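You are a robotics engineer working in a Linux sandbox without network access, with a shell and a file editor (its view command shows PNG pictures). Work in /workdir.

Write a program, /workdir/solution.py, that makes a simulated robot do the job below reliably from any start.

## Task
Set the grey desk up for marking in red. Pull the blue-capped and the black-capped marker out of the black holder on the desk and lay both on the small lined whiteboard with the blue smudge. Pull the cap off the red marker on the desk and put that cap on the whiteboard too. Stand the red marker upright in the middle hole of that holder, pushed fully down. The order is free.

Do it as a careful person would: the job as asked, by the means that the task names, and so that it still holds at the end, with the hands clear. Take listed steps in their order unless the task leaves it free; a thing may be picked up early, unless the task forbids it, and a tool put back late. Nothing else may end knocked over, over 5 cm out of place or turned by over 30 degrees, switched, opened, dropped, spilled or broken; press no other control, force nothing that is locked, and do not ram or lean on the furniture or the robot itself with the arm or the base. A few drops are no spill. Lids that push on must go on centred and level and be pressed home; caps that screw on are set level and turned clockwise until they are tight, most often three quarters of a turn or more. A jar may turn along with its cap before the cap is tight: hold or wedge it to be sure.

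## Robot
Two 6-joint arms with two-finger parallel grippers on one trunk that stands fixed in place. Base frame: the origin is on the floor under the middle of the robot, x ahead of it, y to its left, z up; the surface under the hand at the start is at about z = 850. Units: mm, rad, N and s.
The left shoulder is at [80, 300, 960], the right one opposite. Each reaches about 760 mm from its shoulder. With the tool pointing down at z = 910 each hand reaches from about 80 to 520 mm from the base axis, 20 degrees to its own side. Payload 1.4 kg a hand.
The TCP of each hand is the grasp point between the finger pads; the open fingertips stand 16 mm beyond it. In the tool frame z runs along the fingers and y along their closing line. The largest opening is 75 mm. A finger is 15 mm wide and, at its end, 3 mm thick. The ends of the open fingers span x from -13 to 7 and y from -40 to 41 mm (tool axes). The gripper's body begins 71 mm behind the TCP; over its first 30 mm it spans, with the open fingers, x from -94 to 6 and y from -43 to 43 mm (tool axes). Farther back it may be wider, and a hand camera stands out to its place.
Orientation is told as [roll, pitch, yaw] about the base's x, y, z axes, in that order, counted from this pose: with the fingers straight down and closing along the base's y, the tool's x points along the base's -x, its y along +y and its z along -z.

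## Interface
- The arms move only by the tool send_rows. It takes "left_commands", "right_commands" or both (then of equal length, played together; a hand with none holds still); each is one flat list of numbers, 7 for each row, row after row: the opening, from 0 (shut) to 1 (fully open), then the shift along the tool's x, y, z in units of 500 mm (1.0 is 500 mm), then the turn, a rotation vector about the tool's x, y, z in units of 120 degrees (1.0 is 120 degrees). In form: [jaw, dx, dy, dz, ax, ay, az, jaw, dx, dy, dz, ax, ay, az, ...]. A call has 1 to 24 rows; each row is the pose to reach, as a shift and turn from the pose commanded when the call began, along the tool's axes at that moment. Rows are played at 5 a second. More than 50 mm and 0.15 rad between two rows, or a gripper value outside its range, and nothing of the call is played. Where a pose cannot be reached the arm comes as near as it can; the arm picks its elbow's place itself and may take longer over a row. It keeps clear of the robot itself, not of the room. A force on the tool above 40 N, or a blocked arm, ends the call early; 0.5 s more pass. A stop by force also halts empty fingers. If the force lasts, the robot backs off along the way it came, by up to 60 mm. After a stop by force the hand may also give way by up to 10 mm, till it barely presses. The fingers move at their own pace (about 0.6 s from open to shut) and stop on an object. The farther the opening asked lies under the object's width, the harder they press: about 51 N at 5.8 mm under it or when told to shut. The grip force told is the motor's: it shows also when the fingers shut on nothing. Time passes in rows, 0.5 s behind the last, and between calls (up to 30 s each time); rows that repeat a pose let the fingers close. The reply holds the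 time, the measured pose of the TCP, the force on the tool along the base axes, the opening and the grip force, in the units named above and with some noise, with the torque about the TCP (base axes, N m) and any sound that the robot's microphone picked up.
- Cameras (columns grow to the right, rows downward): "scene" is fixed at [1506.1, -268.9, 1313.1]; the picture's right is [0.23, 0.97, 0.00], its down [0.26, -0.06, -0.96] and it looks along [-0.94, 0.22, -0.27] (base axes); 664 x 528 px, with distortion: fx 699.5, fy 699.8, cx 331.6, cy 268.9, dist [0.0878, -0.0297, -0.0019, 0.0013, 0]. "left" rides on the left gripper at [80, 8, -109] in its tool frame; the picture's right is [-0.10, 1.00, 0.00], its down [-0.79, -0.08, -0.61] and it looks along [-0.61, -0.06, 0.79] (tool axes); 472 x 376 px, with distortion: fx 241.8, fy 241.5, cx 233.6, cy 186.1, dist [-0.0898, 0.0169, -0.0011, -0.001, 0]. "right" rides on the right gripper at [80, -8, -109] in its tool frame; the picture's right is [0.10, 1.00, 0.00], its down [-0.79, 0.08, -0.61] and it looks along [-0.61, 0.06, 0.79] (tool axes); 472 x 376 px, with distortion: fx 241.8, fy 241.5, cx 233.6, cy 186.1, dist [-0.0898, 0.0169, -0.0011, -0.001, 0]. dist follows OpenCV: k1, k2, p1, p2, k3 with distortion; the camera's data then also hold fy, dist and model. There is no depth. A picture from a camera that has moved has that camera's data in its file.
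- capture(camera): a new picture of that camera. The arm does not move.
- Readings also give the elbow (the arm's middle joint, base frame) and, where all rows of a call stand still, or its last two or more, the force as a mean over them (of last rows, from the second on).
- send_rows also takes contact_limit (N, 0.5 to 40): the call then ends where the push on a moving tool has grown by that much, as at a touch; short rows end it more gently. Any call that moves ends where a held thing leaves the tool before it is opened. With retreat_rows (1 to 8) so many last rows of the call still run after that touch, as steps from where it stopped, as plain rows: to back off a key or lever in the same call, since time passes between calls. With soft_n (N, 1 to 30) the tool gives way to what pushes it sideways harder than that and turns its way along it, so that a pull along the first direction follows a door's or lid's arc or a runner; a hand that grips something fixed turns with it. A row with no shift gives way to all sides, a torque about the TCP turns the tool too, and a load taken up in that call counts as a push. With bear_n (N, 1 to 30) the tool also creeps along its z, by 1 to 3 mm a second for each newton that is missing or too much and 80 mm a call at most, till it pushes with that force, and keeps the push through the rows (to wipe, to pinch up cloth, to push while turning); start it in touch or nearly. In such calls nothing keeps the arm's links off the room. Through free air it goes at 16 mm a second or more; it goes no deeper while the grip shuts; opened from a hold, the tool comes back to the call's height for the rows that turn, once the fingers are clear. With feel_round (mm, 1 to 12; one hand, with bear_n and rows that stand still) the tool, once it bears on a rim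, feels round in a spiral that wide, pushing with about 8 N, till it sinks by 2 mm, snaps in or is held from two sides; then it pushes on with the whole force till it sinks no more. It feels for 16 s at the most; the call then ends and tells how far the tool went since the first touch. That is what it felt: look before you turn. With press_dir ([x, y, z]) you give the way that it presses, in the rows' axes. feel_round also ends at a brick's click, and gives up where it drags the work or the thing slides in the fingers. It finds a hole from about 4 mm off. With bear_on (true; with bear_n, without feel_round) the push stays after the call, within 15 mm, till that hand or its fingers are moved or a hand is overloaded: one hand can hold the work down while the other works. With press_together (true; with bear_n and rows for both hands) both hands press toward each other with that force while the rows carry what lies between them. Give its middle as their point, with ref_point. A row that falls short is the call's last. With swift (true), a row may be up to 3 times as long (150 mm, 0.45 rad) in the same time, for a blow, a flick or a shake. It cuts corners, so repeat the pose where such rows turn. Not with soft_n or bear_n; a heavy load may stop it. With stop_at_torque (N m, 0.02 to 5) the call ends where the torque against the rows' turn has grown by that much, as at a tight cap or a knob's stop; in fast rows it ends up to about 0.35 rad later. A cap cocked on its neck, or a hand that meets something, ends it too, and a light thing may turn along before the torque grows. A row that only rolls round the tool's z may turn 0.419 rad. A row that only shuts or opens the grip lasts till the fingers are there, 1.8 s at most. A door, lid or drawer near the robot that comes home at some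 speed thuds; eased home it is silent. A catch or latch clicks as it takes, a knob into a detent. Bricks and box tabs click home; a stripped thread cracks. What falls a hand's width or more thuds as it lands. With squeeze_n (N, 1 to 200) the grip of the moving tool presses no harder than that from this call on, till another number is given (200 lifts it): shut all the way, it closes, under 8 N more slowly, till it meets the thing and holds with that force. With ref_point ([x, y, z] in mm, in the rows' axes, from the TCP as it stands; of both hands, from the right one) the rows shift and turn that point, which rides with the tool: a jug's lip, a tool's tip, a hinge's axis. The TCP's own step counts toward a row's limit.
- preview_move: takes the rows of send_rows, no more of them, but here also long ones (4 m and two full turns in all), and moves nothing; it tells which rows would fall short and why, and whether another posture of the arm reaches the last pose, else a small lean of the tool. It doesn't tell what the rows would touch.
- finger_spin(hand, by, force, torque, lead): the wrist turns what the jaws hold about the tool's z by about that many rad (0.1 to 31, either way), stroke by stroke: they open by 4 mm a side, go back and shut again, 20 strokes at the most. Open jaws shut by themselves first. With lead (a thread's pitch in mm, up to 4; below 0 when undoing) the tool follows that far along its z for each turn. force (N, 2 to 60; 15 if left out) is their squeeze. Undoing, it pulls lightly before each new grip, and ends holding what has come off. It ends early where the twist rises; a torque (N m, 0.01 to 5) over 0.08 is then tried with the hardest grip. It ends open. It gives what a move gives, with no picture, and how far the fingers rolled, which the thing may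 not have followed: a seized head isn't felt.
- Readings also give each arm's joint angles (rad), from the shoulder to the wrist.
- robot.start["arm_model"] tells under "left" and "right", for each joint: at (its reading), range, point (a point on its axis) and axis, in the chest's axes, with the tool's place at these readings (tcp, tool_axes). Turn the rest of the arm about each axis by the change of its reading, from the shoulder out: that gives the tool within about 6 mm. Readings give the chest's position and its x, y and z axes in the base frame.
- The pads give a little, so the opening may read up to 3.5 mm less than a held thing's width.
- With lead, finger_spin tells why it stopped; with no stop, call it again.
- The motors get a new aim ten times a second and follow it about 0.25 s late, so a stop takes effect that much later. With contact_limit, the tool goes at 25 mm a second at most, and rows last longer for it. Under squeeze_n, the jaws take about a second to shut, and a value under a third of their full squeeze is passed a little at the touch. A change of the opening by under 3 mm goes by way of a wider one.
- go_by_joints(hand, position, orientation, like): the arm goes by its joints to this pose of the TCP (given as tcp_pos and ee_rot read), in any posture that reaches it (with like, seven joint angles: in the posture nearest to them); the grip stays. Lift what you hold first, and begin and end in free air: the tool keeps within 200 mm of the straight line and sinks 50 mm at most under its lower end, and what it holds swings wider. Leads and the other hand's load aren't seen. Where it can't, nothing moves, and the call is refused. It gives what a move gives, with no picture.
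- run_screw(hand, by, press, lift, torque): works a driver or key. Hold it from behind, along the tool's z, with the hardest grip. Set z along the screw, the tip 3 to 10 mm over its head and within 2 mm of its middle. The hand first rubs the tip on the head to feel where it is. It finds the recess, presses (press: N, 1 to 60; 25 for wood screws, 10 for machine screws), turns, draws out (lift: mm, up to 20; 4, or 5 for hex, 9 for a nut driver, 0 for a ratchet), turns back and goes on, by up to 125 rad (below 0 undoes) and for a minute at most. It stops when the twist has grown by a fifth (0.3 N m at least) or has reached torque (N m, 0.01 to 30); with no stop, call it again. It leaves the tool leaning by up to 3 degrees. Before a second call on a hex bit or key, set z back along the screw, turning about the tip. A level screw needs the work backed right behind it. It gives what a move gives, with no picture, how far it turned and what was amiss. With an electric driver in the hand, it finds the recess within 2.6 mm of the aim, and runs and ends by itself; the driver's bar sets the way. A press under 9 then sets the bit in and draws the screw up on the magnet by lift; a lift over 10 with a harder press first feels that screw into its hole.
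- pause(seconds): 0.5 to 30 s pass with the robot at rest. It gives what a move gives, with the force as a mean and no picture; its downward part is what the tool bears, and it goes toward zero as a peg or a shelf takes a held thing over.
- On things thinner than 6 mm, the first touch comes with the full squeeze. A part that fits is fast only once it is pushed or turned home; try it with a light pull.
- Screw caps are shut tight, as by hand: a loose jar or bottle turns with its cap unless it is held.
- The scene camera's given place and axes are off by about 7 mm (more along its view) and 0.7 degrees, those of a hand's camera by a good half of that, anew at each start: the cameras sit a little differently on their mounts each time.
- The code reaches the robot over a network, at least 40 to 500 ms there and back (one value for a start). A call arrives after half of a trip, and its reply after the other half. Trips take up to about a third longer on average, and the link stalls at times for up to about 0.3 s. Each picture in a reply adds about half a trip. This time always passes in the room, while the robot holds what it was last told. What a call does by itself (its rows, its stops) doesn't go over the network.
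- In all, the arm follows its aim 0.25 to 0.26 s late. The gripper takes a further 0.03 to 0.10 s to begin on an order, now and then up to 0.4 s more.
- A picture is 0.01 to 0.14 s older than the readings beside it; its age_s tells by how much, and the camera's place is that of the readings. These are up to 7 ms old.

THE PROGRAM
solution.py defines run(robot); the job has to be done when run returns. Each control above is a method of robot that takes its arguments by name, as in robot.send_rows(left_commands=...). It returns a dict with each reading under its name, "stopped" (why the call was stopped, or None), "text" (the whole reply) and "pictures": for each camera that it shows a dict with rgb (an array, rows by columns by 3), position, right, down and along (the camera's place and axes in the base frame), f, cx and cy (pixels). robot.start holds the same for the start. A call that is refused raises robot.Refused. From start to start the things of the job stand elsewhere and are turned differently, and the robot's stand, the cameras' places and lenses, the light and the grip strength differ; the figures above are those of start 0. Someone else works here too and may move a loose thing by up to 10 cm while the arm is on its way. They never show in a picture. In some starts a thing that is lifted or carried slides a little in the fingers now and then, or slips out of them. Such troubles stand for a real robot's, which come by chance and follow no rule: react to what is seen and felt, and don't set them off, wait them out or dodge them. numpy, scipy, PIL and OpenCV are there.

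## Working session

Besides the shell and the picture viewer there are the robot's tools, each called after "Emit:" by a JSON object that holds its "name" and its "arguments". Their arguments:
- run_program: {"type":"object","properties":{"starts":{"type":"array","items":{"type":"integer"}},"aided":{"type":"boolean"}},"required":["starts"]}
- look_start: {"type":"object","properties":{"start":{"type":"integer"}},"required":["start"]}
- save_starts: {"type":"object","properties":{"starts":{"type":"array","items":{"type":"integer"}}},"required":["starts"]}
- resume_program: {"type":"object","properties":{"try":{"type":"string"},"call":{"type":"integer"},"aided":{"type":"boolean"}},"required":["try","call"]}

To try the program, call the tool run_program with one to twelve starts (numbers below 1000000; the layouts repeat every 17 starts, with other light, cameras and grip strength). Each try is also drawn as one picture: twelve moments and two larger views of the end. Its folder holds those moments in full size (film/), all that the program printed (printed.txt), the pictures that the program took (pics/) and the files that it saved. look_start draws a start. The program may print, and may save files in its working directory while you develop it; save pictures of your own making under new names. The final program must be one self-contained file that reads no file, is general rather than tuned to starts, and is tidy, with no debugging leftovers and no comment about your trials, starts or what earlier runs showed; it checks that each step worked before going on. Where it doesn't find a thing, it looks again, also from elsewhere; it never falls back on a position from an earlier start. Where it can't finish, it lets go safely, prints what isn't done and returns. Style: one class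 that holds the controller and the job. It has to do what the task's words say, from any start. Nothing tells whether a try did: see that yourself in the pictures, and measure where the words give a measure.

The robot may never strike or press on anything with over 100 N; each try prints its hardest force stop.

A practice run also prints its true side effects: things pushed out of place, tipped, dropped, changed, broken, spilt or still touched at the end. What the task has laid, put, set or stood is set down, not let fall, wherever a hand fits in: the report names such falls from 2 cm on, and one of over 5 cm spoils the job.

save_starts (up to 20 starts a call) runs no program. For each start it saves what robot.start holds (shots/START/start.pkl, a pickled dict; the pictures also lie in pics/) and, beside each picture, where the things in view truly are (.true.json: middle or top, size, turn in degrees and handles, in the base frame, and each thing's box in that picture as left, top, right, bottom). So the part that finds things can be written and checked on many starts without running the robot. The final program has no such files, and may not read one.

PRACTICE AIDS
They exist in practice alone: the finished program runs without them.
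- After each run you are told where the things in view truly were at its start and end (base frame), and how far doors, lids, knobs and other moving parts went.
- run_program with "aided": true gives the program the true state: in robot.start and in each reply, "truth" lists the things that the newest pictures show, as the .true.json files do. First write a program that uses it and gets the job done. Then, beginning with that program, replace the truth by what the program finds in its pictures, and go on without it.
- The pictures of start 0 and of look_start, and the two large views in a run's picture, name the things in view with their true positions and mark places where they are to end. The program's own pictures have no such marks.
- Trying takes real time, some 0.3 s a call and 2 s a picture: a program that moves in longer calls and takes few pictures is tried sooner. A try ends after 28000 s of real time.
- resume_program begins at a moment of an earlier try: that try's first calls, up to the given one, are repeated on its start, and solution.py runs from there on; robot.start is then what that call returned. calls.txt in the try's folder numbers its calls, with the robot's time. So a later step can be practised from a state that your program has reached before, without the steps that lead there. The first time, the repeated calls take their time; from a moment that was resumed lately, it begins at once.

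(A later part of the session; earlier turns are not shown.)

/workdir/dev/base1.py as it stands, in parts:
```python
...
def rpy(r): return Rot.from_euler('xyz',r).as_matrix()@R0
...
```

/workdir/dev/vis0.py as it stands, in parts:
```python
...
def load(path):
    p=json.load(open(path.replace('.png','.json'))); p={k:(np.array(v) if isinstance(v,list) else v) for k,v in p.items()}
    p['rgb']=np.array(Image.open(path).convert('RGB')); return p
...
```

Emit:
{"name": "save_starts", "arguments": {"starts": [37,38,39,40,41,42,43,44,45,46,47,48,49,50,51,52,53,54,55,56]}}

```text
shots/37: start.pkl, pics/000_scene.true.json, pics/000_right.true.json, pics/000_left.true.json
shots/38: start.pkl, pics/000_scene.true.json, pics/000_right.true.json, pics/000_left.true.json
shots/39: start.pkl, pics/000_scene.true.json, pics/000_right.true.json, pics/000_left.true.json
shots/40: start.pkl, pics/000_scene.true.json, pics/000_right.true.json, pics/000_left.true.json
shots/41: start.pkl, pics/000_scene.true.json, pics/000_right.true.json, pics/000_left.true.json
shots/42: start.pkl, pics/000_scene.true.json, pics/000_right.true.json, pics/000_left.true.json
shots/43: start.pkl, pics/000_scene.true.json, pics/000_right.true.json, pics/000_left.true.json
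shots/44: start.pkl, pics/000_scene.true.json, pics/000_right.true.json, pics/000_left.true.json
shots/45: start.pkl, pics/000_scene.true.json, pics/000_right.true.json, pics/000_left.true.json
shots/46: start.pkl, pics/000_scene.true.json, pics/000_right.true.json, pics/000_left.true.json
shots/47: start.pkl, pics/000_scene.true.json, pics/000_right.true.json, pics/000_left.true.json
shots/48: start.pkl, pics/000_scene.true.json, pics/000_right.true.json, pics/000_left.true.json
shots/49: start.pkl, pics/000_scene.true.json, pics/000_right.true.json, pics/000_left.true.json
shots/50: start.pkl, pics/000_scene.true.json, pics/000_right.true.json, pics/000_left.true.json
shots/51: start.pkl, pics/000_scene.true.json, pics/000_right.true.json, pics/000_left.true.json
shots/52: start.pkl, pics/000_scene.true.json, pics/000_right.true.json, pics/000_left.true.json
shots/53: start.pkl, pics/000_scene.true.json, pics/000_right.true.json, pics/000_left.true.json
shots/54: start.pkl, pics/000_scene.true.json, pics/000_right.true.json, pics/000_left.true.json
shots/55: start.pkl, pics/000_scene.true.json, pics/000_right.true.json, pics/000_left.true.json
shots/56: start.pkl, pics/000_scene.true.json, pics/000_right.true.json, pics/000_left.true.json
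```

```bash
cd /workdir/dev; cat > fing.py <<'EOF'
from base1 import *
import cv2
from scipy.optimize import least_squares
from scipy.ndimage import map_coordinates
def camT(st,h):
    pic=st['pictures'][h]; p=np.array(st[h+'_tcp_pos']); R=rpy(st[h+'_ee_rot'])
    C=np.array([pic['right'],pic['down'],pic['along']])
    return R.T@(pic['position']-p),C@R
def pr(pic,pos,C,P):
    c=(np.atleast_2d(P)-pos)@C.T
    x=c[:,0]/c[:,2]; y=c[:,1]/c[:,2]; k1,k2,p1,p2,k3=pic['dist']; r2=x*x+y*y; s=1+k1*r2+k2*r2*r2
    return np.c_[pic['f']*(x*s+2*p1*x*y+p2*(r2+2*x*x))+pic['cx'],pic['fy']*(y*s+p1*(r2+2*y*y)+2*p2*x*y)+pic['cy']]
S=[pickle.load(open(f'../shots/{s}/start.pkl','rb')) for s in range(57)]
M={h:(np.mean([camT(s,h)[0] for s in S],0),np.mean([camT(s,h)[1] for s in S],0)) for h in('left','right')}
if __name__=='__main__':
  print(M, np.std([camT(s,'left')[0] for s in S],0), sorted(set(s['pictures']['left']['f'] for s in S)), sorted(set(s['pictures']['scene']['f'] for s in S)))
  st=S[9]; pic=st['pictures']['left']
  A=[(166,164.4),(145,192),(75,259),(67.4,275),(169.4,164.8),(172.6,178),(172.6,270)]
  B=[(295,153.6),(316,179.4),(378,231),(396,261),(291.4,154.4),(291,167),(302,257)]
  for a,b in zip(A,B):
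    f=lambda v:np.r_[(pr(pic,*M['left'],v*[1,-1,1]-[0,37.5,0])-a)[0],(pr(pic,*M['left'],v+[0,37.5,0])-b)[0]]
    r=least_squares(f,np.array([0,0,0.])); print(r.x,r.fun)
EOF
python3 fing.py
```

```text
{'left': (array([  80.13,    7.83, -110.12]), array([[-0.1 ,  1.  ,  0.  ],
       [-0.79, -0.08, -0.61],
       [-0.61, -0.06,  0.79]])), 'right': (array([  80.02,   -7.86, -109.58]), array([[ 0.1 ,  1.  ,  0.  ],
       [-0.79,  0.08, -0.61],
       [-0.61,  0.06,  0.79]]))} [0.56 0.66 0.23] [241.8] [660.8, 679.9, 689.8, 699.5]
[ 20.36  -6.39 -11.13] [ 0.    0.02 -0.   -0.02]
[ 20.81  -2.34 -32.74] [ 0.03  0.33 -0.02 -0.31]
[ 34.03   0.24 -73.79] [-0.16 -4.99  0.41  4.56]
[ 25.36   6.83 -75.01] [ 0.03  2.13 -0.19 -1.94]
[ 20.28  -8.16 -11.55] [-0.01 -0.08  0.01  0.08]
[ 13.52  -8.24 -12.64] [-0.06 -0.73  0.06  0.71]
[-12.48  -8.26 -46.99] [-0.12 -2.77  0.2   2.68]
```

```bash
cd /workdir; ls; ls dev runs; cat dev/base1.py
```

```text
dev
pics
runs
shots
solution.py
start0
dev:
an1.py
an2.py
an3.py
base0.py
base1.py
e1.py
e2.py
e3.py
e4.py
fing.py
kin.py
mont.py
t1.py
vis0.py

runs:
002_start4
003_start4
004_start4
005_start4
006_start4
007_start4
import numpy as np, pickle, time, os
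from scipy.spatial.transform import Rotation as Rot
np.set_printoptions(precision=2,suppress=True,linewidth=170)
R0=np.diag([-1.,1.,-1.]); UP=np.array([0,0,1.])
def rv(v): return Rot.from_rotvec(v).as_matrix()
def logR(R): return Rot.from_matrix(R).as_rotvec()
def rpy(r): return Rot.from_euler('xyz',r).as_matrix()@R0
def unit(v): return np.asarray(v,float)/np.linalg.norm(v)
def toolR(az,tilt,roll=0):
    return Rot.from_euler('z',az,degrees=True).as_matrix()@Rot.from_euler('y',-tilt,degrees=True).as_matrix()@Rot.from_euler('z',roll,degrees=True).as_matrix()@R0
K=[0,1,3,4,5,6]
class Arm:
    def __init__(s,start,side):
        m=start['arm_model'][side]
        c=np.array(start['chest position'])
        s.at=np.array(m['at'])[K]; s.rng=np.array(m['range'])[K]
        s.pt=np.array(m['point'])[K]+c; s.ax=np.array(m['axis'])[K]; s.ax/=np.linalg.norm(s.ax,axis=1)[:,None]
        s.tcp=np.array(m['tcp'])+c; s.R=np.array(m['tool_axes']).T
    def fk(s,q,jac=False):
        R=np.eye(3); t=np.zeros(3); P=[];A=[]
        Rs=Rot.from_rotvec(s.ax*(q-s.at)[:,None]).as_matrix()
        for i in range(6):
            P.append(R@s.pt[i]+t); A.append(R@s.ax[i])
            t=t+R@(s.pt[i]-Rs[i]@s.pt[i]); R=R@Rs[i]
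        p=R@s.tcp+t
        if jac:
            P=np.array(P);A=np.array(A)
            return p,R@s.R,np.vstack([np.cross(A,p-P).T,A.T])
        return p,R@s.R
    def ik(s,p,R,q=None):
        q=s.at.copy() if q is None else q.copy()
        W=np.array([1,1,1,200,200,200.])
        for it in range(40):
            pp,RR,J=s.fk(q,True)
            e=np.r_[p-pp,logR(R@RR.T)]*W
            if np.linalg.norm(e)<0.05: return q
            J=J*W[:,None]
            dq=np.linalg.solve(J.T@J+50*np.eye(6),J.T@e)
            dq*=min(1,0.5/np.abs(dq).max())
            q=np.clip(q+dq,s.rng[:,0],s.rng[:,1])
        return None
class X:
    def __init__(s,robot):
        s.r=robot; s.last=robot.start; s.log=[('start',{},robot.start)]; s.jaw={'left':1.,'right':1.}
        s.cmd={h:s.pose(h) for h in s.jaw}; s.arm={h:Arm(robot.start,h) for h in s.jaw}
        s.truth=robot.start.get('truth')
    def call(s,name,**k):
        o=getattr(s.r,name)(**k); s.log.append((name,k,o))
        if 'left_tcp_pos' in o: s.last=o
        s.truth=o.get('truth',s.truth)
        for l in o['text'].split('\n'):
            if not l.startswith(('left_','right_','chest','t:','taken')) and 'joints allow' not in l: print('   !!',len(s.log)-1,l)
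        return o
    def pose(s,h): return np.array(s.last[h+'_tcp_pos'],float),rpy(s.last[h+'_ee_rot'])
    def q(s,h): return np.array(s.last[h+'_joint angles'])[K]
    def play(s,h,poses,jaw=None,**k):
        if jaw is not None: s.jaw[h]=jaw
        for i in range(0,len(poses),24):
            p0,Rc=s.cmd[h]; rows=[]
            for p,R in poses[i:i+24]: rows+=[s.jaw[h],*(Rc.T@(p-p0)/500),*(logR(Rc.T@R)/(2*np.pi/3))]
            o=s.call('send_rows',**{h+'_commands':[float(x) for x in rows]},**k)
            s.cmd[h]=(p,R); pm,Rm=s.pose(h)
            print(len(s.log)-1,'t',o['t'],h,'at',pm,'err',pm-p,'rot',np.degrees(logR(Rm@R.T)),'F',o[h+'_wrist_force'],'gap',o[h+'_finger_gap'],o[h+'_grip_force'])
            if o.get('stopped') or 'out of reach' in o['text'] or 'bear_n' in k: s.cmd[h]=s.pose(h); break
        return o
    def go(s,h,p,R=None,jaw=None,step=30,astep=0.12,hold=0,**k):
        p0,Rc=s.cmd[h]; p=np.array(p,float)
        if R is None: R=Rc
        w=logR(Rc.T@R)
        n=int(max(1,np.ceil(np.linalg.norm(p-p0)/step),np.ceil(np.linalg.norm(w)/astep)))
        return s.play(h,[(p0+(p-p0)*i/n,Rc@rv(w*i/n)) for i in list(range(1,n+1))+[n]*hold],jaw,**k)
    def swing(s,h,p,R,jaw=None,**k):
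        A=s.arm[h]; q0=A.ik(*s.cmd[h],s.q(h)); q1=A.ik(np.array(p,float),R)
        if q0 is None: q0=s.q(h)
        print('   swing to',q1)
        for n in range(1,60):
            if q1 is None: print("UNREACHABLE"); return
            P=[A.fk(q0+(q1-q0)*i/n) for i in range(n+1)]
            if all(np.linalg.norm(a[0]-b[0])<35 and np.linalg.norm(logR(a[1].T@b[1]))<0.13 for a,b in zip(P,P[1:])): break
        return s.play(h,P[1:],jaw,**k)
    def rel(s,h,d,**k): return s.go(h,s.cmd[h][0]+np.array(d,float),**k)
    def cap(s,*cs):
        for c in cs: o=s.call('capture',camera=c); print(len(s.log)-1,'capture',c)
        return o
    def thing(s,n,k=0):
        return np.array([t for t in s.truth if t['name']==n][k].get('centre'),float)
    def save(s): pickle.dump(s.log,open('log.pkl','wb'))
    def fine(s,h,p,R=None,n=2,**k):
        p=np.array(p,float)
        s.go(h,p,R,**k)
        for i in range(n):
            e=p-s.pose(h)[0]
            if np.linalg.norm(e)<1.2: break
            s.rel(h,e)
    def tr(s,*names):
        for t in s.truth:
            if any(n==t['name'] for n in names) and 'centre' in t: print('      T',t['name'],t['centre'],t['yaw'],t['tilt'],t['foot_top_z'])
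```

```bash
cd /workdir; cat dev/e4.py; cat dev/vis0.py; cat dev/fing.py; cat dev/mont.py
```

```text
KP=np.array([80,80,80,20,20,15.])
def run(robot):
    if 'arm_model' not in robot.start:
        print('no arm model'); st=pickle.load(open('/workdir/runs/005_start4/log.pkl','rb'))[0][2]; robot.start['arm_model']=st['arm_model']
    x=X(robot); RM='red marker'; HO='desk marker holder'; x.jaw={'left':0,'right':0}
    wb=np.array([464,187,852.])
    try:
        q0={h:x.arm[h].ik(*x.pose(h),x.q(h)) for h in x.jaw}
        for F in range(3,31,2):
            k={}
            for h,sg in (('left',1),('right',-1)):
                A=x.arm[h]; J=A.fk(q0[h],True)[2][:3]/1000
                p,R=A.fk(q0[h]+J.T@(UP*sg*F)/KP); p0,Rc=x.cmd[h]
                d=Rc.T@(p-p0)/500; w=logR(Rc.T@R)/(2*np.pi/3)
                k[h+'_commands']=[float(v) for f in (.5,1,1) for v in [0,*(d*f),*(w*f)]]; x.cmd[h]=(p,R)
            o=x.call('send_rows',**k)
            print(F,[(o[h+'_tcp_pos'],o[h+'_ee_rot'],o[h+'_wrist_force']) for h in x.jaw]); x.tr(RM)
            if 'pop' in o['text']: break
        x.tr(RM,'marker cap')
        x.cap('scene','right','left')
        RL=toolR(-65,85)
        x.go('left',x.cmd['left'][0]-RL[:,2]*100,RL)
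        p=np.array([wb[0]-25,wb[1],915]); az=np.degrees(np.arctan2(p[1]-300,p[0]-60))
        x.swing('left',p,toolR(az,-3))
        x.rel('left',[0,0,-50],step=10); x.tr('marker cap')
        x.rel('left',[0,0,0],jaw=0.35,hold=1)
        x.rel('left',[-10,0,50])
        hole=np.array([601,-81,912.])
        az=np.degrees(np.arctan2(hole[1]+300,hole[0]-60)); R=toolR(az,82)
        x.swing('right',hole+[-90,-40,100],R)
        x.go('right',hole+[0,0,90]-R[:,2]*10,R)
        x.swing("left",hole+[-50,70,100],toolR(-45,48),jaw=1); x.cap('left','scene')
        for off in ([5,0],[0,4],[3,0],[0,-2.5],[0,0]):
            hole=np.array([t for t in x.truth if 'second hole' in t['name']][0]['top'])+[0,0,30]
            for i in range(5):
                e=hole+[off[0],off[1],66+6]-x.thing(RM)
                if np.abs(e).max()<1.1: break
                x.rel('right',e*[1,1,1.3])
            print('OFFSET',off); x.tr(RM,HO); x.cap('left','scene')
            for i in range(4):
                x.rel('right',[0,0,-13],step=4); x.tr(RM,HO)
                if i==1 and x.thing(RM)[2]>976: break
            x.cap('scene')
            if off!=[0,0]:
                x.rel('right',[0,0,hole[2]+66+25-x.thing(RM)[2]+10],step=8); x.tr(RM,HO)
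        x.rel('right',[0,0,-15],step=4); x.tr(RM,HO)
        x.rel('right',[0,0,15],step=4); x.tr(RM,HO)
        x.rel('right',[0,0,0],jaw=0.4,hold=1); x.tr(RM,HO)
        x.rel('right',-R[:,2]*60); x.tr(RM,HO); x.cap('scene','right','left')
    finally:
        x.save()
import numpy as np, cv2, pickle, json
from PIL import Image
def proj(pic,P):
    P=np.atleast_2d(np.array(P,float))
    R=np.array([pic['right'],pic['down'],pic['along']]); c=(P-pic['position'])@R.T
    x=c[:,0]/c[:,2]; y=c[:,1]/c[:,2]; k1,k2,p1,p2,k3=pic['dist']; r2=x*x+y*y; s=1+k1*r2+k2*r2*r2
    return np.c_[pic['f']*(x*s+2*p1*x*y+p2*(r2+2*x*x))+pic['cx'],pic['fy']*(y*s+p1*(r2+2*y*y)+2*p2*x*y)+pic['cy']]
def load(path):
    p=json.load(open(path.replace('.png','.json'))); p={k:(np.array(v) if isinstance(v,list) else v) for k,v in p.items()}
    p['rgb']=np.array(Image.open(path).convert('RGB')); return p
def wire(pic,hx,hy,S=3):
    im=cv2.resize(pic['rgb'],None,fx=S,fy=S,interpolation=cv2.INTER_CUBIC)
    def line(a,b,col=(0,255,0)):
        q=proj(pic,np.linspace(a,b,10)); cv2.polylines(im,[np.int32((q+.5)*S-.5)],False,col,1)
    for z in (850,912):
        C=[(hx+a*30,hy+b*66,z) for a,b in((1,1),(1,-1),(-1,-1),(-1,1))]
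        for i in range(4): line(C[i],C[(i+1)%4]); line(C[i],(*C[i][:2],850))
    line((hx,hy-50,912),(hx,hy-50,1024)); line((hx,hy+27,912),(hx,hy+27,1024))
    line((hx-81,hy-130,856),(hx-81,hy+12,856))
    return im
from base1 import *
import cv2
from scipy.optimize import least_squares
from scipy.ndimage import map_coordinates
def camT(st,h):
    pic=st['pictures'][h]; p=np.array(st[h+'_tcp_pos']); R=rpy(st[h+'_ee_rot'])
    C=np.array([pic['right'],pic['down'],pic['along']])
    return R.T@(pic['position']-p),C@R
def pr(pic,pos,C,P):
    c=(np.atleast_2d(P)-pos)@C.T
    x=c[:,0]/c[:,2]; y=c[:,1]/c[:,2]; k1,k2,p1,p2,k3=pic['dist']; r2=x*x+y*y; s=1+k1*r2+k2*r2*r2
    return np.c_[pic['f']*(x*s+2*p1*x*y+p2*(r2+2*x*x))+pic['cx'],pic['fy']*(y*s+p1*(r2+2*y*y)+2*p2*x*y)+pic['cy']]
S=[pickle.load(open(f'../shots/{s}/start.pkl','rb')) for s in range(57)]
M={h:(np.mean([camT(s,h)[0] for s in S],0),np.mean([camT(s,h)[1] for s in S],0)) for h in('left','right')}
if __name__=='__main__':
  print(M, np.std([camT(s,'left')[0] for s in S],0), sorted(set(s['pictures']['left']['f'] for s in S)), sorted(set(s['pictures']['scene']['f'] for s in S)))
  st=S[9]; pic=st['pictures']['left']
  A=[(166,164.4),(145,192),(75,259),(67.4,275),(169.4,164.8),(172.6,178),(172.6,270)]
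  B=[(295,153.6),(316,179.4),(378,231),(396,261),(291.4,154.4),(291,167),(302,257)]
  for a,b in zip(A,B):
    f=lambda v:np.r_[(pr(pic,*M['left'],v*[1,-1,1]-[0,37.5,0])-a)[0],(pr(pic,*M['left'],v+[0,37.5,0])-b)[0]]
    r=least_squares(f,np.array([0,0,0.])); print(r.x,r.fun)
import sys
from PIL import Image, ImageDraw
def mont(files,out,cols=3,scale=1.0):
    ims=[Image.open(f).convert('RGB') for f in files]
    w=max(i.width for i in ims); h=max(i.height for i in ims)
    w=int(w*scale);h=int(h*scale)
    rows=(len(ims)+cols-1)//cols
    M=Image.new('RGB',(w*cols,h*rows))
    for k,i in enumerate(ims):
        i=i.resize((int(i.width*scale),int(i.height*scale)),Image.LANCZOS)
        ImageDraw.Draw(i).text((3,3),'/'.join(files[k].split('/')[-3::2]),fill=(255,255,0))
        M.paste(i,(w*(k%cols),h*(k//cols)))
    M.save(out)
if __name__=='__main__':
    mont(sys.argv[4:],sys.argv[1],int(sys.argv[2]),float(sys.argv[3]))
```

```bash
cd /workdir; ls runs/005_start4/pics runs/007_start4/pics; ls shots/9 shots/9/pics; cat shots/9/pics/000_left.true.json | head -80; cat shots/9/pics/000_left.json
```

```text
runs/005_start4/pics:
000_left.json
000_left.png
000_right.json
000_right.png
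000_scene.json
000_scene.png
003_left.json
003_left.png
006_left.json
006_left.png
015_left.json
015_left.png
017_scene.json
017_scene.png
023_left.json
023_left.png
025_left.json
025_left.png
035_left.json
035_left.png
036_scene.json
036_scene.png
043_right.json
043_right.png
050_right.json
050_right.png
053_right.json
053_right.png
055_right.json
055_right.png
060_right.json
060_right.png
061_scene.json
061_scene.png
063_left.json
063_left.png
065_left.json
065_left.png
070_left.json
070_left.png
071_right.json
071_right.png
072_scene.json
072_scene.png
074_left.json
074_left.png
075_right.json
075_right.png
086_left.json
086_left.png
087_right.json
087_right.png
088_scene.json
088_scene.png
092_left.json
092_left.png
093_scene.json
093_scene.png
098_left.json
098_left.png
100_right.json
100_right.png
102_right.json
102_right.png
103_scene.json
103_scene.png
105_left.json
105_left.png
107_left.json
107_left.png
108_scene.json
108_scene.png

runs/007_start4/pics:
083_scene.json
083_scene.png
084_right.json
084_right.png
085_left.json
085_left.png
096_left.json
096_left.png
097_scene.json
097_scene.png
103_left.json
103_left.png
104_scene.json
104_scene.png
107_scene.json
107_scene.png
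113_left.json
113_left.png
114_scene.json
114_scene.png
117_scene.json
117_scene.png
121_left.json
121_left.png
122_scene.json
122_scene.png
125_scene.json
125_scene.png
132_left.json
132_left.png
133_scene.json
133_scene.png
138_scene.json
138_scene.png
145_left.json
145_left.png
146_scene.json
146_scene.png
149_scene.json
149_scene.png
154_scene.json
154_scene.png
155_right.json
155_right.png
156_left.json
156_left.png
shots/9:
pics
start.pkl

shots/9/pics:
000_left.json
000_left.png
000_left.true.json
000_right.json
000_right.png
000_right.true.json
000_scene.json
000_scene.png
000_scene.true.json
{"time_s": 0.0, "things": [{"name": "blue marker", "centre": [550.0, -43.0, 948.0], "size": [11.0, 11.0, 132.0], "yaw": -90.0, "tilt": 0, "foot_top_z": [882.0, 1014.0]}, {"name": "lap whiteboard", "centre": [458.0, 159.0, 852.0], "size": [300.0, 220.0, 5.0], "yaw": -90.0, "tilt": 0, "foot_top_z": [850.0, 855.0], "box": [-13, 76, 259, 313]}, {"name": "black marker", "centre": [550.0, -120.0, 948.0], "size": [11.0, 11.0, 132.0], "yaw": -50.0, "tilt": 0, "foot_top_z": [882.0, 1014.0]}, {"name": "red marker", "centre": [469.0, -134.0, 856.0], "size": [11.0, 11.0, 132.0], "yaw": 0.0, "tilt": 89, "foot_top_z": [848.0, 864.0]}, {"name": "lap whiteboard", "top": [458.0, 159.0, 855.0], "size": [280.0, 200.0], "yaw": -90.0}, {"name": "desk marker holder second hole", "top": [550.0, -81.0, 882.0], "size": [14.0, 14.0], "yaw": -90.0}, {"name": "marker cap", "centre": [469.0, -78.0, 857.0], "size": [13.0, 13.0, 40.0], "yaw": 0.0, "tilt": 89, "foot_top_z": [847.0, 866.0]}, {"name": "marker cap", "centre": [550.0, -120.0, 1004.0], "size": [13.0, 13.0, 40.0], "yaw": -50.0, "tilt": 0, "foot_top_z": [984.0, 1024.0]}, {"name": "desk marker holder", "centre": [550.0, -70.0, 881.0], "size": [132.0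, 60.0, 62.0], "yaw": -90.0, "tilt": 0, "foot_top_z": [850.0, 912.0], "box": [-13, 283, 31, 360]}, {"name": "marker cap", "centre": [550.0, -43.0, 1004.0], "size": [13.0, 13.0, 40.0], "yaw": -90.0, "tilt": 0, "foot_top_z": [984.0, 1024.0]}, {"name": "board cleaner spray", "centre": [670.0, 505.0, 962.0], "size": [99.0, 52.0, 225.0], "yaw": 60.0, "tilt": 0, "foot_top_z": [850.0, 1075.0], "box": [383, 293, 478, 383]}, {"name": "board eraser", "centre": [660.0, 65.0, 865.0], "size": [125.0, 48.0, 30.0], "yaw": -6.0, "tilt": 0, "foot_top_z": [850.0, 880.0], "box": [58, 310, 127, 367]}, {"name": "pendant reset key", "centre": [702.0, -534.0, 897.0], "handles": [[702.0, -534.0, 899.0]], "moves": "slides", "axis": [0.0, 0.0, -1.0], "now": -0.0, "shut_open": [0.0, 2.0]}, {"name": "teach pendant", "centre": [749.0, -513.0, 881.0], "size": [188.0, 327.0, 62.0], "yaw": -89.0, "tilt": 0, "foot_top_z": [850.0, 912.0]}, {"name": "used paper cup", "centre": [775.0, 510.0, 906.0], "size": [90.0, 88.0, 112.0], "yaw": -90.0, "tilt": 0, "foot_top_z": [850.0, 962.0], "box": [371, 325, 425, 384]}]}{"position": [317.4, 310.8, 995.0], "right": [0.098, 0.9952, 0.0058], "down": [0.7848, -0.0808, 0.6146], "along": [0.6121, -0.0557, -0.7888], "f": 241.8, "cx": 233.6, "cy": 186.1, "fy": 241.5, "dist": [-0.0898, 0.0169, -0.0011, -0.001, 0], "model": "radial", "age_s": 0.079}
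```

View /workdir/start0/pics/000_scene.png

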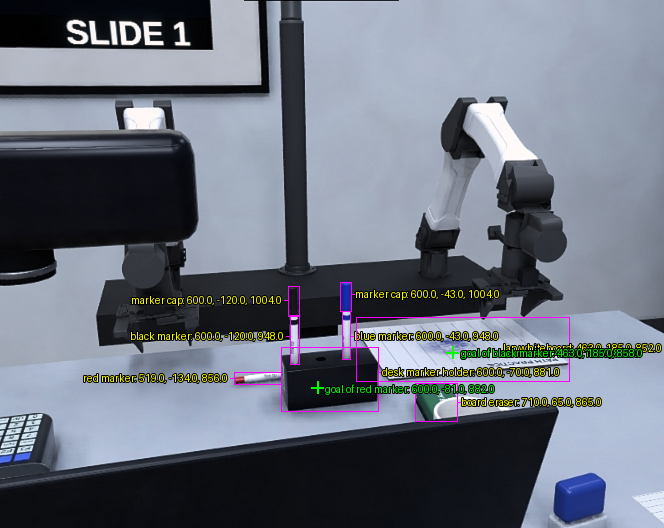

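```bash
cd /workdir/runs/005_start4/pics; python3 ../../../dev/mont.py /tmp/m1.png 4 1.0 000_left.png 003_left.png 006_left.png 015_left.png 023_left.png 025_left.png 043_right.png 050_right.png 053_right.png 055_right.png 060_right.png 063_left.png; python3 ../../../dev/mont.py /tmp/m2.png 4 1.0 065_left.png 070_left.png 071_right.png 074_left.png 075_right.png 086_left.png 087_right.png 092_left.png 098_left.png 100_right.png 105_left.png 107_left.png
```

```text
(no output)
```

View /tmp/m1.png

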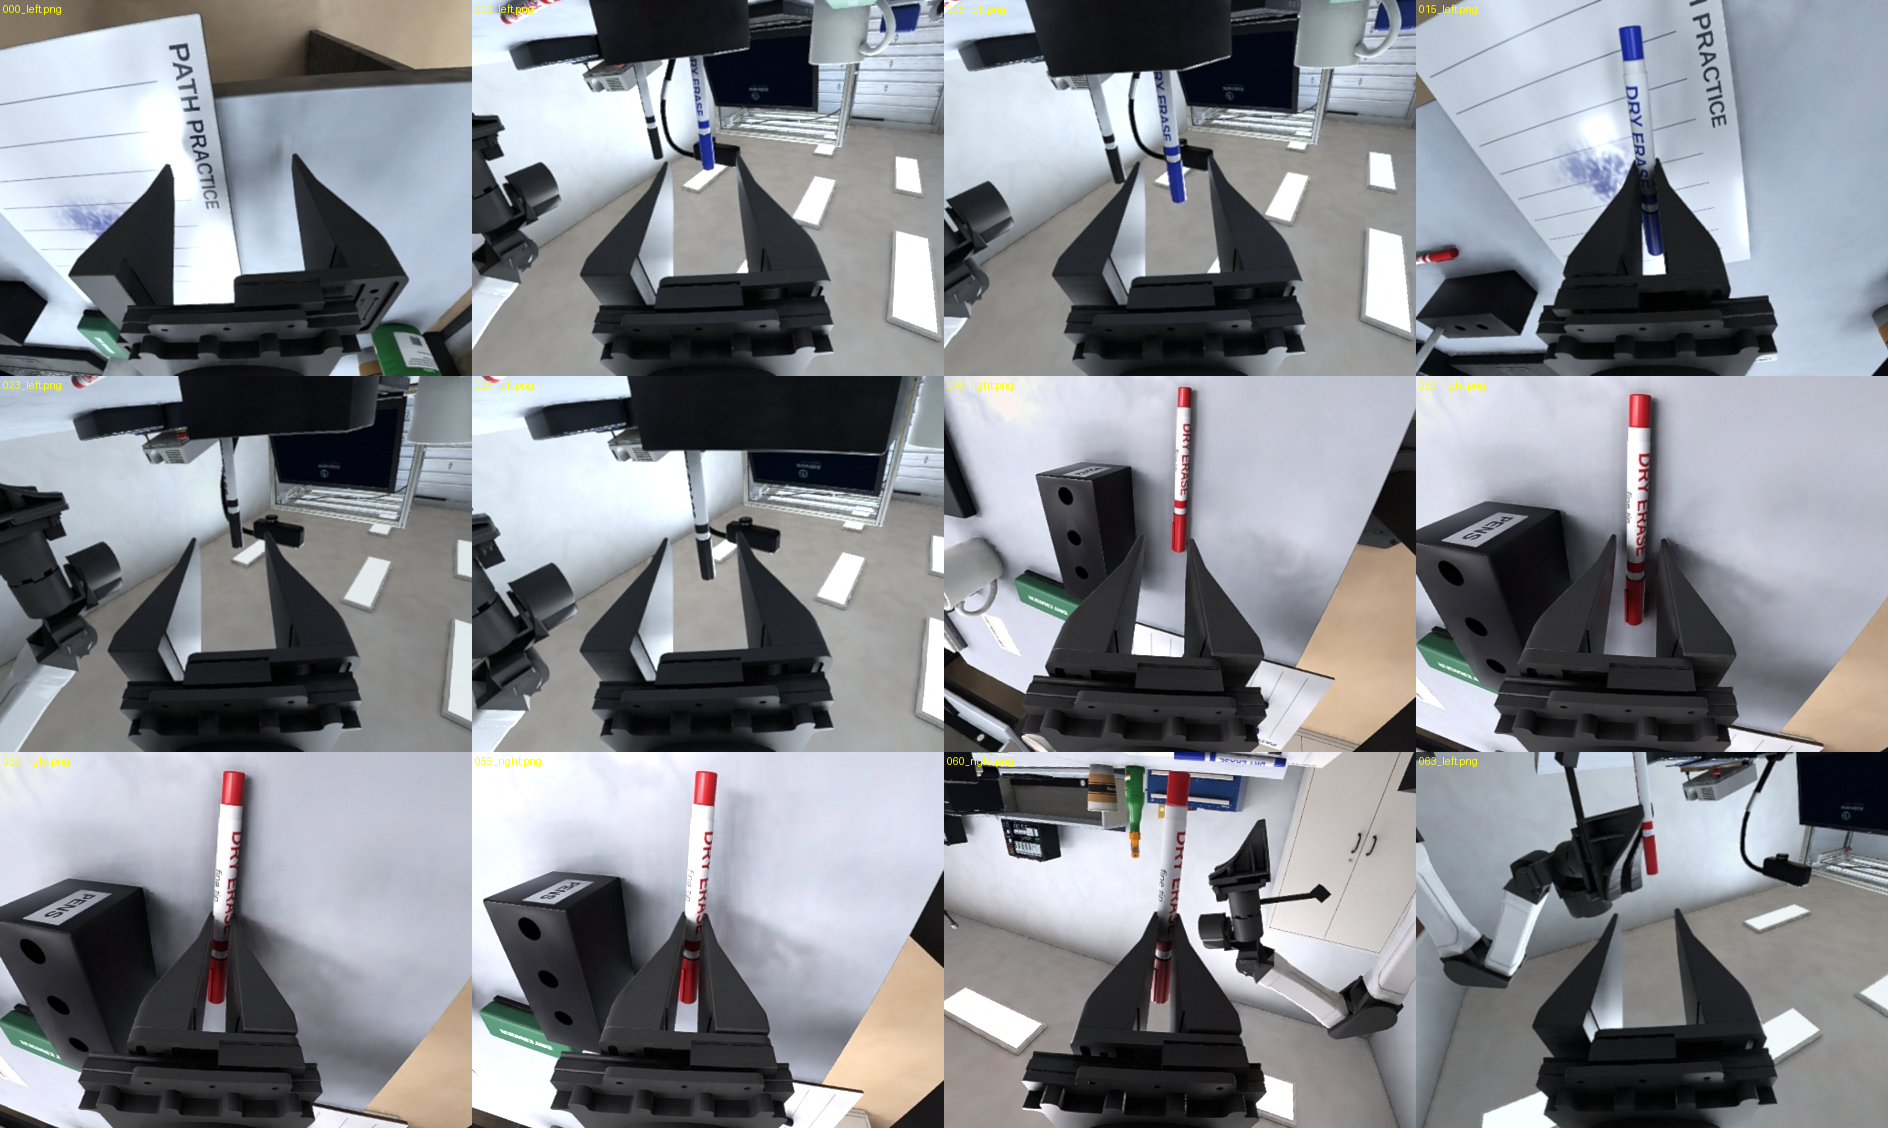

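View /tmp/m2.png

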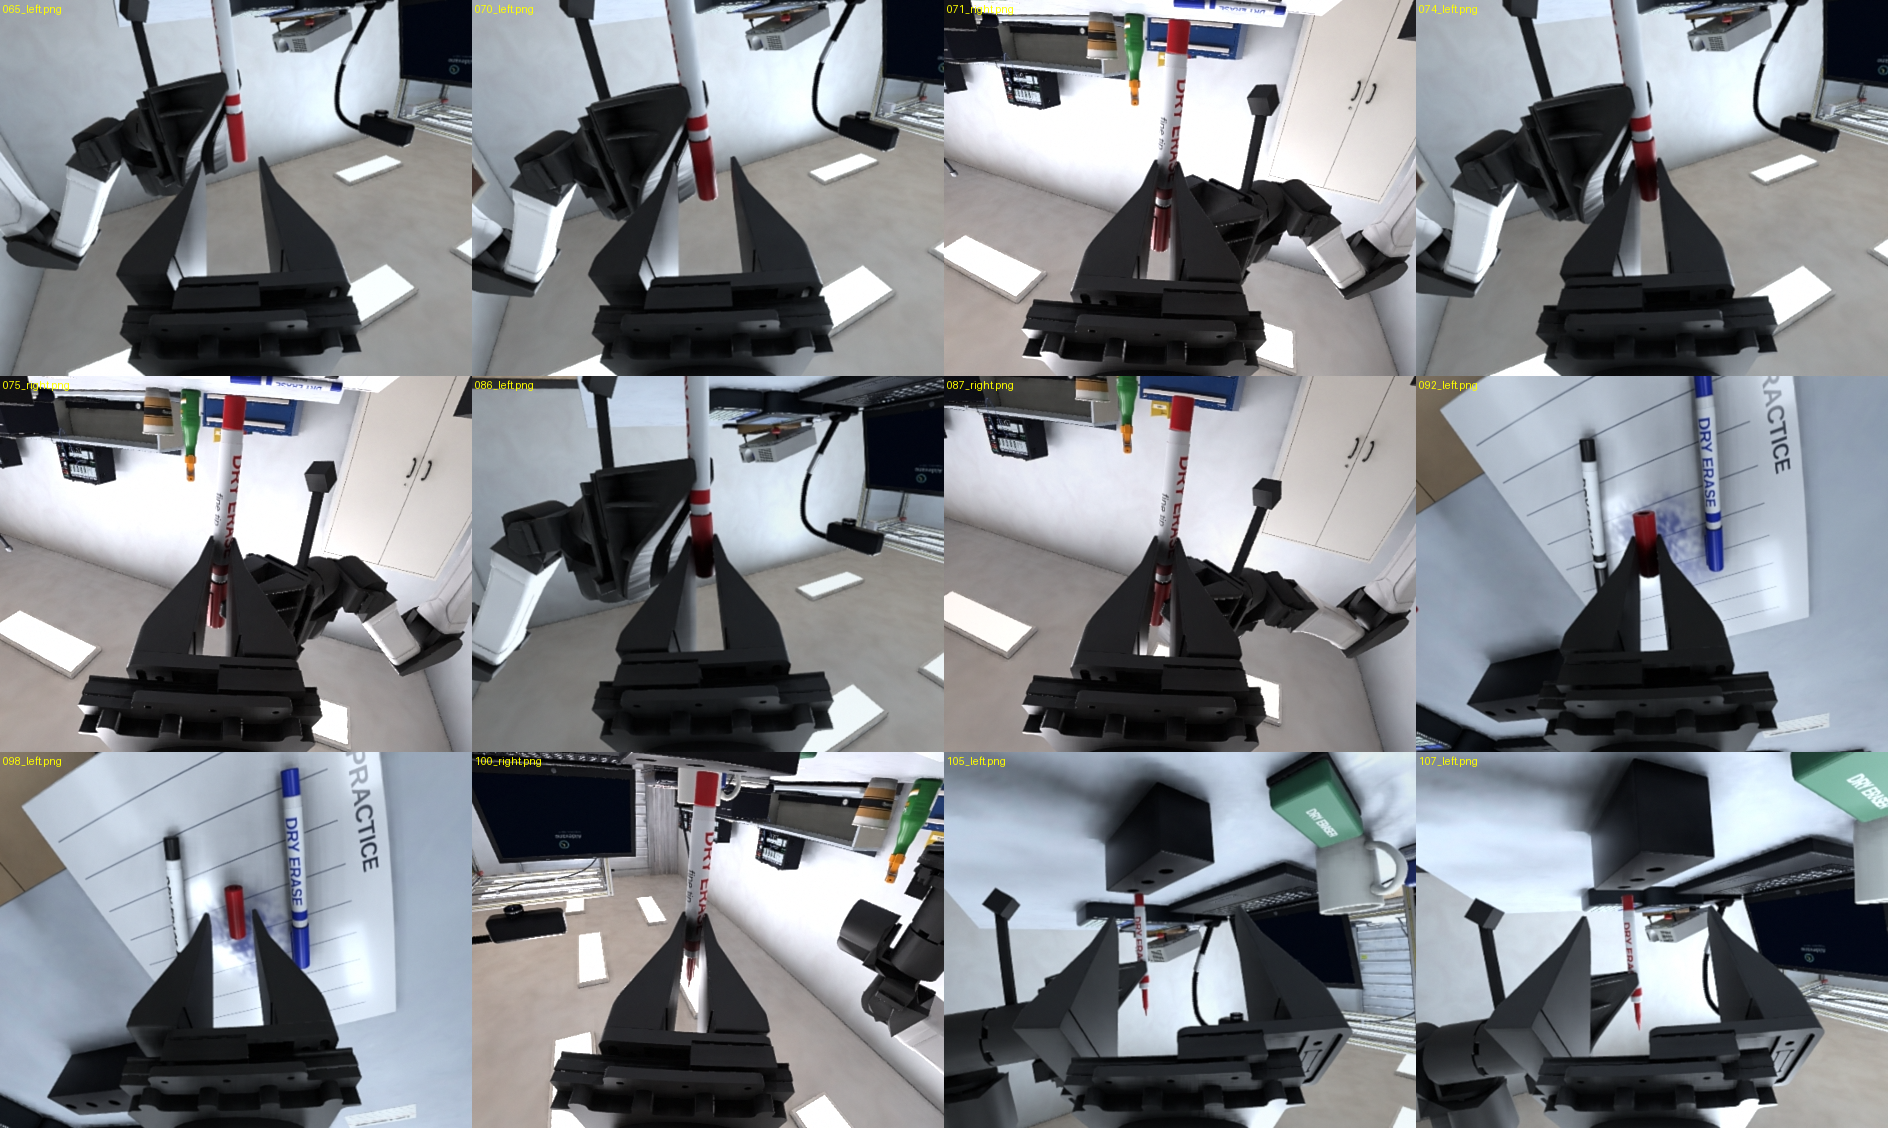

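```bash
cd /workdir/dev; cat > t2.py <<'E'
from fing import *
print(M)
st=S[0]
for h in('left','right'): print(h,np.array(st['arm_model'][h]['range'])[K], np.array(st['arm_model'][h]['point'])[K], np.array(st['arm_model'][h]['axis'])[K], st['arm_model'][h]['tcp'])
L=pickle.load(open('../runs/005_start4/log.pkl','rb'))
last=L[0][2]
for i,(n,k,o) in enumerate(L):
    if 'left_tcp_pos' in o: last=o
    if n=='capture' and k['camera']!='scene': h=k['camera']; print(i,h,last[h+'_finger_gap'],last[h+'_tcp_pos'])
ims=[]
for f in('000_left','023_left','065_left','098_left'):
    im=cv2.imread(f'../runs/005_start4/pics/{f}.png')[140:376,50:430]
    im=(255*(im/255.)**0.6).astype(np.uint8)
    im=cv2.resize(im,None,fx=2.5,fy=2.5,interpolation=cv2.INTER_CUBIC); ims.append(im)
cv2.imwrite('/tmp/a.png',np.vstack([np.hstack(ims[:2]),np.hstack(ims[2:])]))
E
python3 t2.py
```

```text
{'left': (array([  80.13,    7.83, -110.12]), array([[-0.1 ,  1.  ,  0.  ],
       [-0.79, -0.08, -0.61],
       [-0.61, -0.06,  0.79]])), 'right': (array([  80.02,   -7.86, -109.58]), array([[ 0.1 ,  1.  ,  0.  ],
       [-0.79,  0.08, -0.61],
       [-0.61,  0.06,  0.79]]))}
left [[-2.58  3.02]
 [-1.54  2.06]
 [ 0.03  3.05]
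 [-1.54  1.54]
 [ 0.03  3.11]
 [-2.06  2.06]] [[ 60.  300.  -40.9]
 [ 80.  300.1   0. ]
 [198.1 300.5 236.1]
 [440.6 301.5 166.7]
 [480.7 301.7  93. ]
 [441.5 301.8  57.4]] [[ 0.    0.   -1.  ]
 [-0.    1.    0.  ]
 [-0.    1.    0.  ]
 [-0.    1.    0.  ]
 [ 1.    0.    0.01]
 [-0.01 -0.01  1.  ]] [398.7, 302.8, -74.0]
right [[-2.58  3.02]
 [-1.54  2.06]
 [ 0.03  3.05]
 [-1.54  1.54]
 [ 0.03  3.11]
 [-2.06  2.06]] [[  60.  -300.   -40.9]
 [  80.  -300.1    0. ]
 [ 199.  -300.7  235.7]
 [ 441.  -302.   164.8]
 [ 480.8 -302.2   90.9]
 [ 441.4 -302.    55.5]] [[ 0.    0.    1.  ]
 [ 0.01  1.    0.  ]
 [ 0.01  1.    0.  ]
 [ 0.01  1.    0.  ]
 [-1.    0.01 -0.  ]
 [ 0.   -0.   -1.  ]] [397.8, -302.3, -75.7]
3 left 41.1 [503.5, 20.6, 977.6]
5 left 41.1 [551.5, -8.8, 971.4]
13 left 9.3 [440.1, 225.1, 917.4]
19 left 41.3 [508.0, -46.7, 974.3]
21 left 41.3 [554.6, -81.7, 970.6]
29 left 9.3 [440.3, 135.9, 918.0]
36 right 27.1 [499.6, -111.3, 956.5]
42 right 26.8 [519.6, -123.4, 869.5]
44 right 9.8 [519.8, -123.4, 868.2]
46 right 9.8 [510.4, -121.7, 896.4]
50 right 9.8 [421.9, -24.5, 973.3]
53 left 34.3 [360.2, 109.5, 1037.5]
55 left 34.3 [389.8, 39.4, 1029.5]
59 left 34.3 [413.6, -9.5, 1030.1]
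60 right 9.8 [422.1, -24.2, 973.4]
63 left 12.3 [414.1, -9.4, 1030.0]
64 right 9.8 [422.3, -24.2, 973.5]
73 left 12.4 [415.1, -4.7, 1063.2]
74 right 9.9 [425.2, -17.5, 1000.8]
78 left 12.2 [440.7, 182.2, 918.2]
83 left 26.0 [429.1, 183.9, 906.5]
85 right 9.7 [511.5, -119.5, 992.1]
87 right 9.7 [590.4, -86.8, 994.6]
90 left 75.0 [551.1, 33.5, 984.4]
92 left 75.0 [568.5, 3.2, 963.6]
```

View /tmp/a.png

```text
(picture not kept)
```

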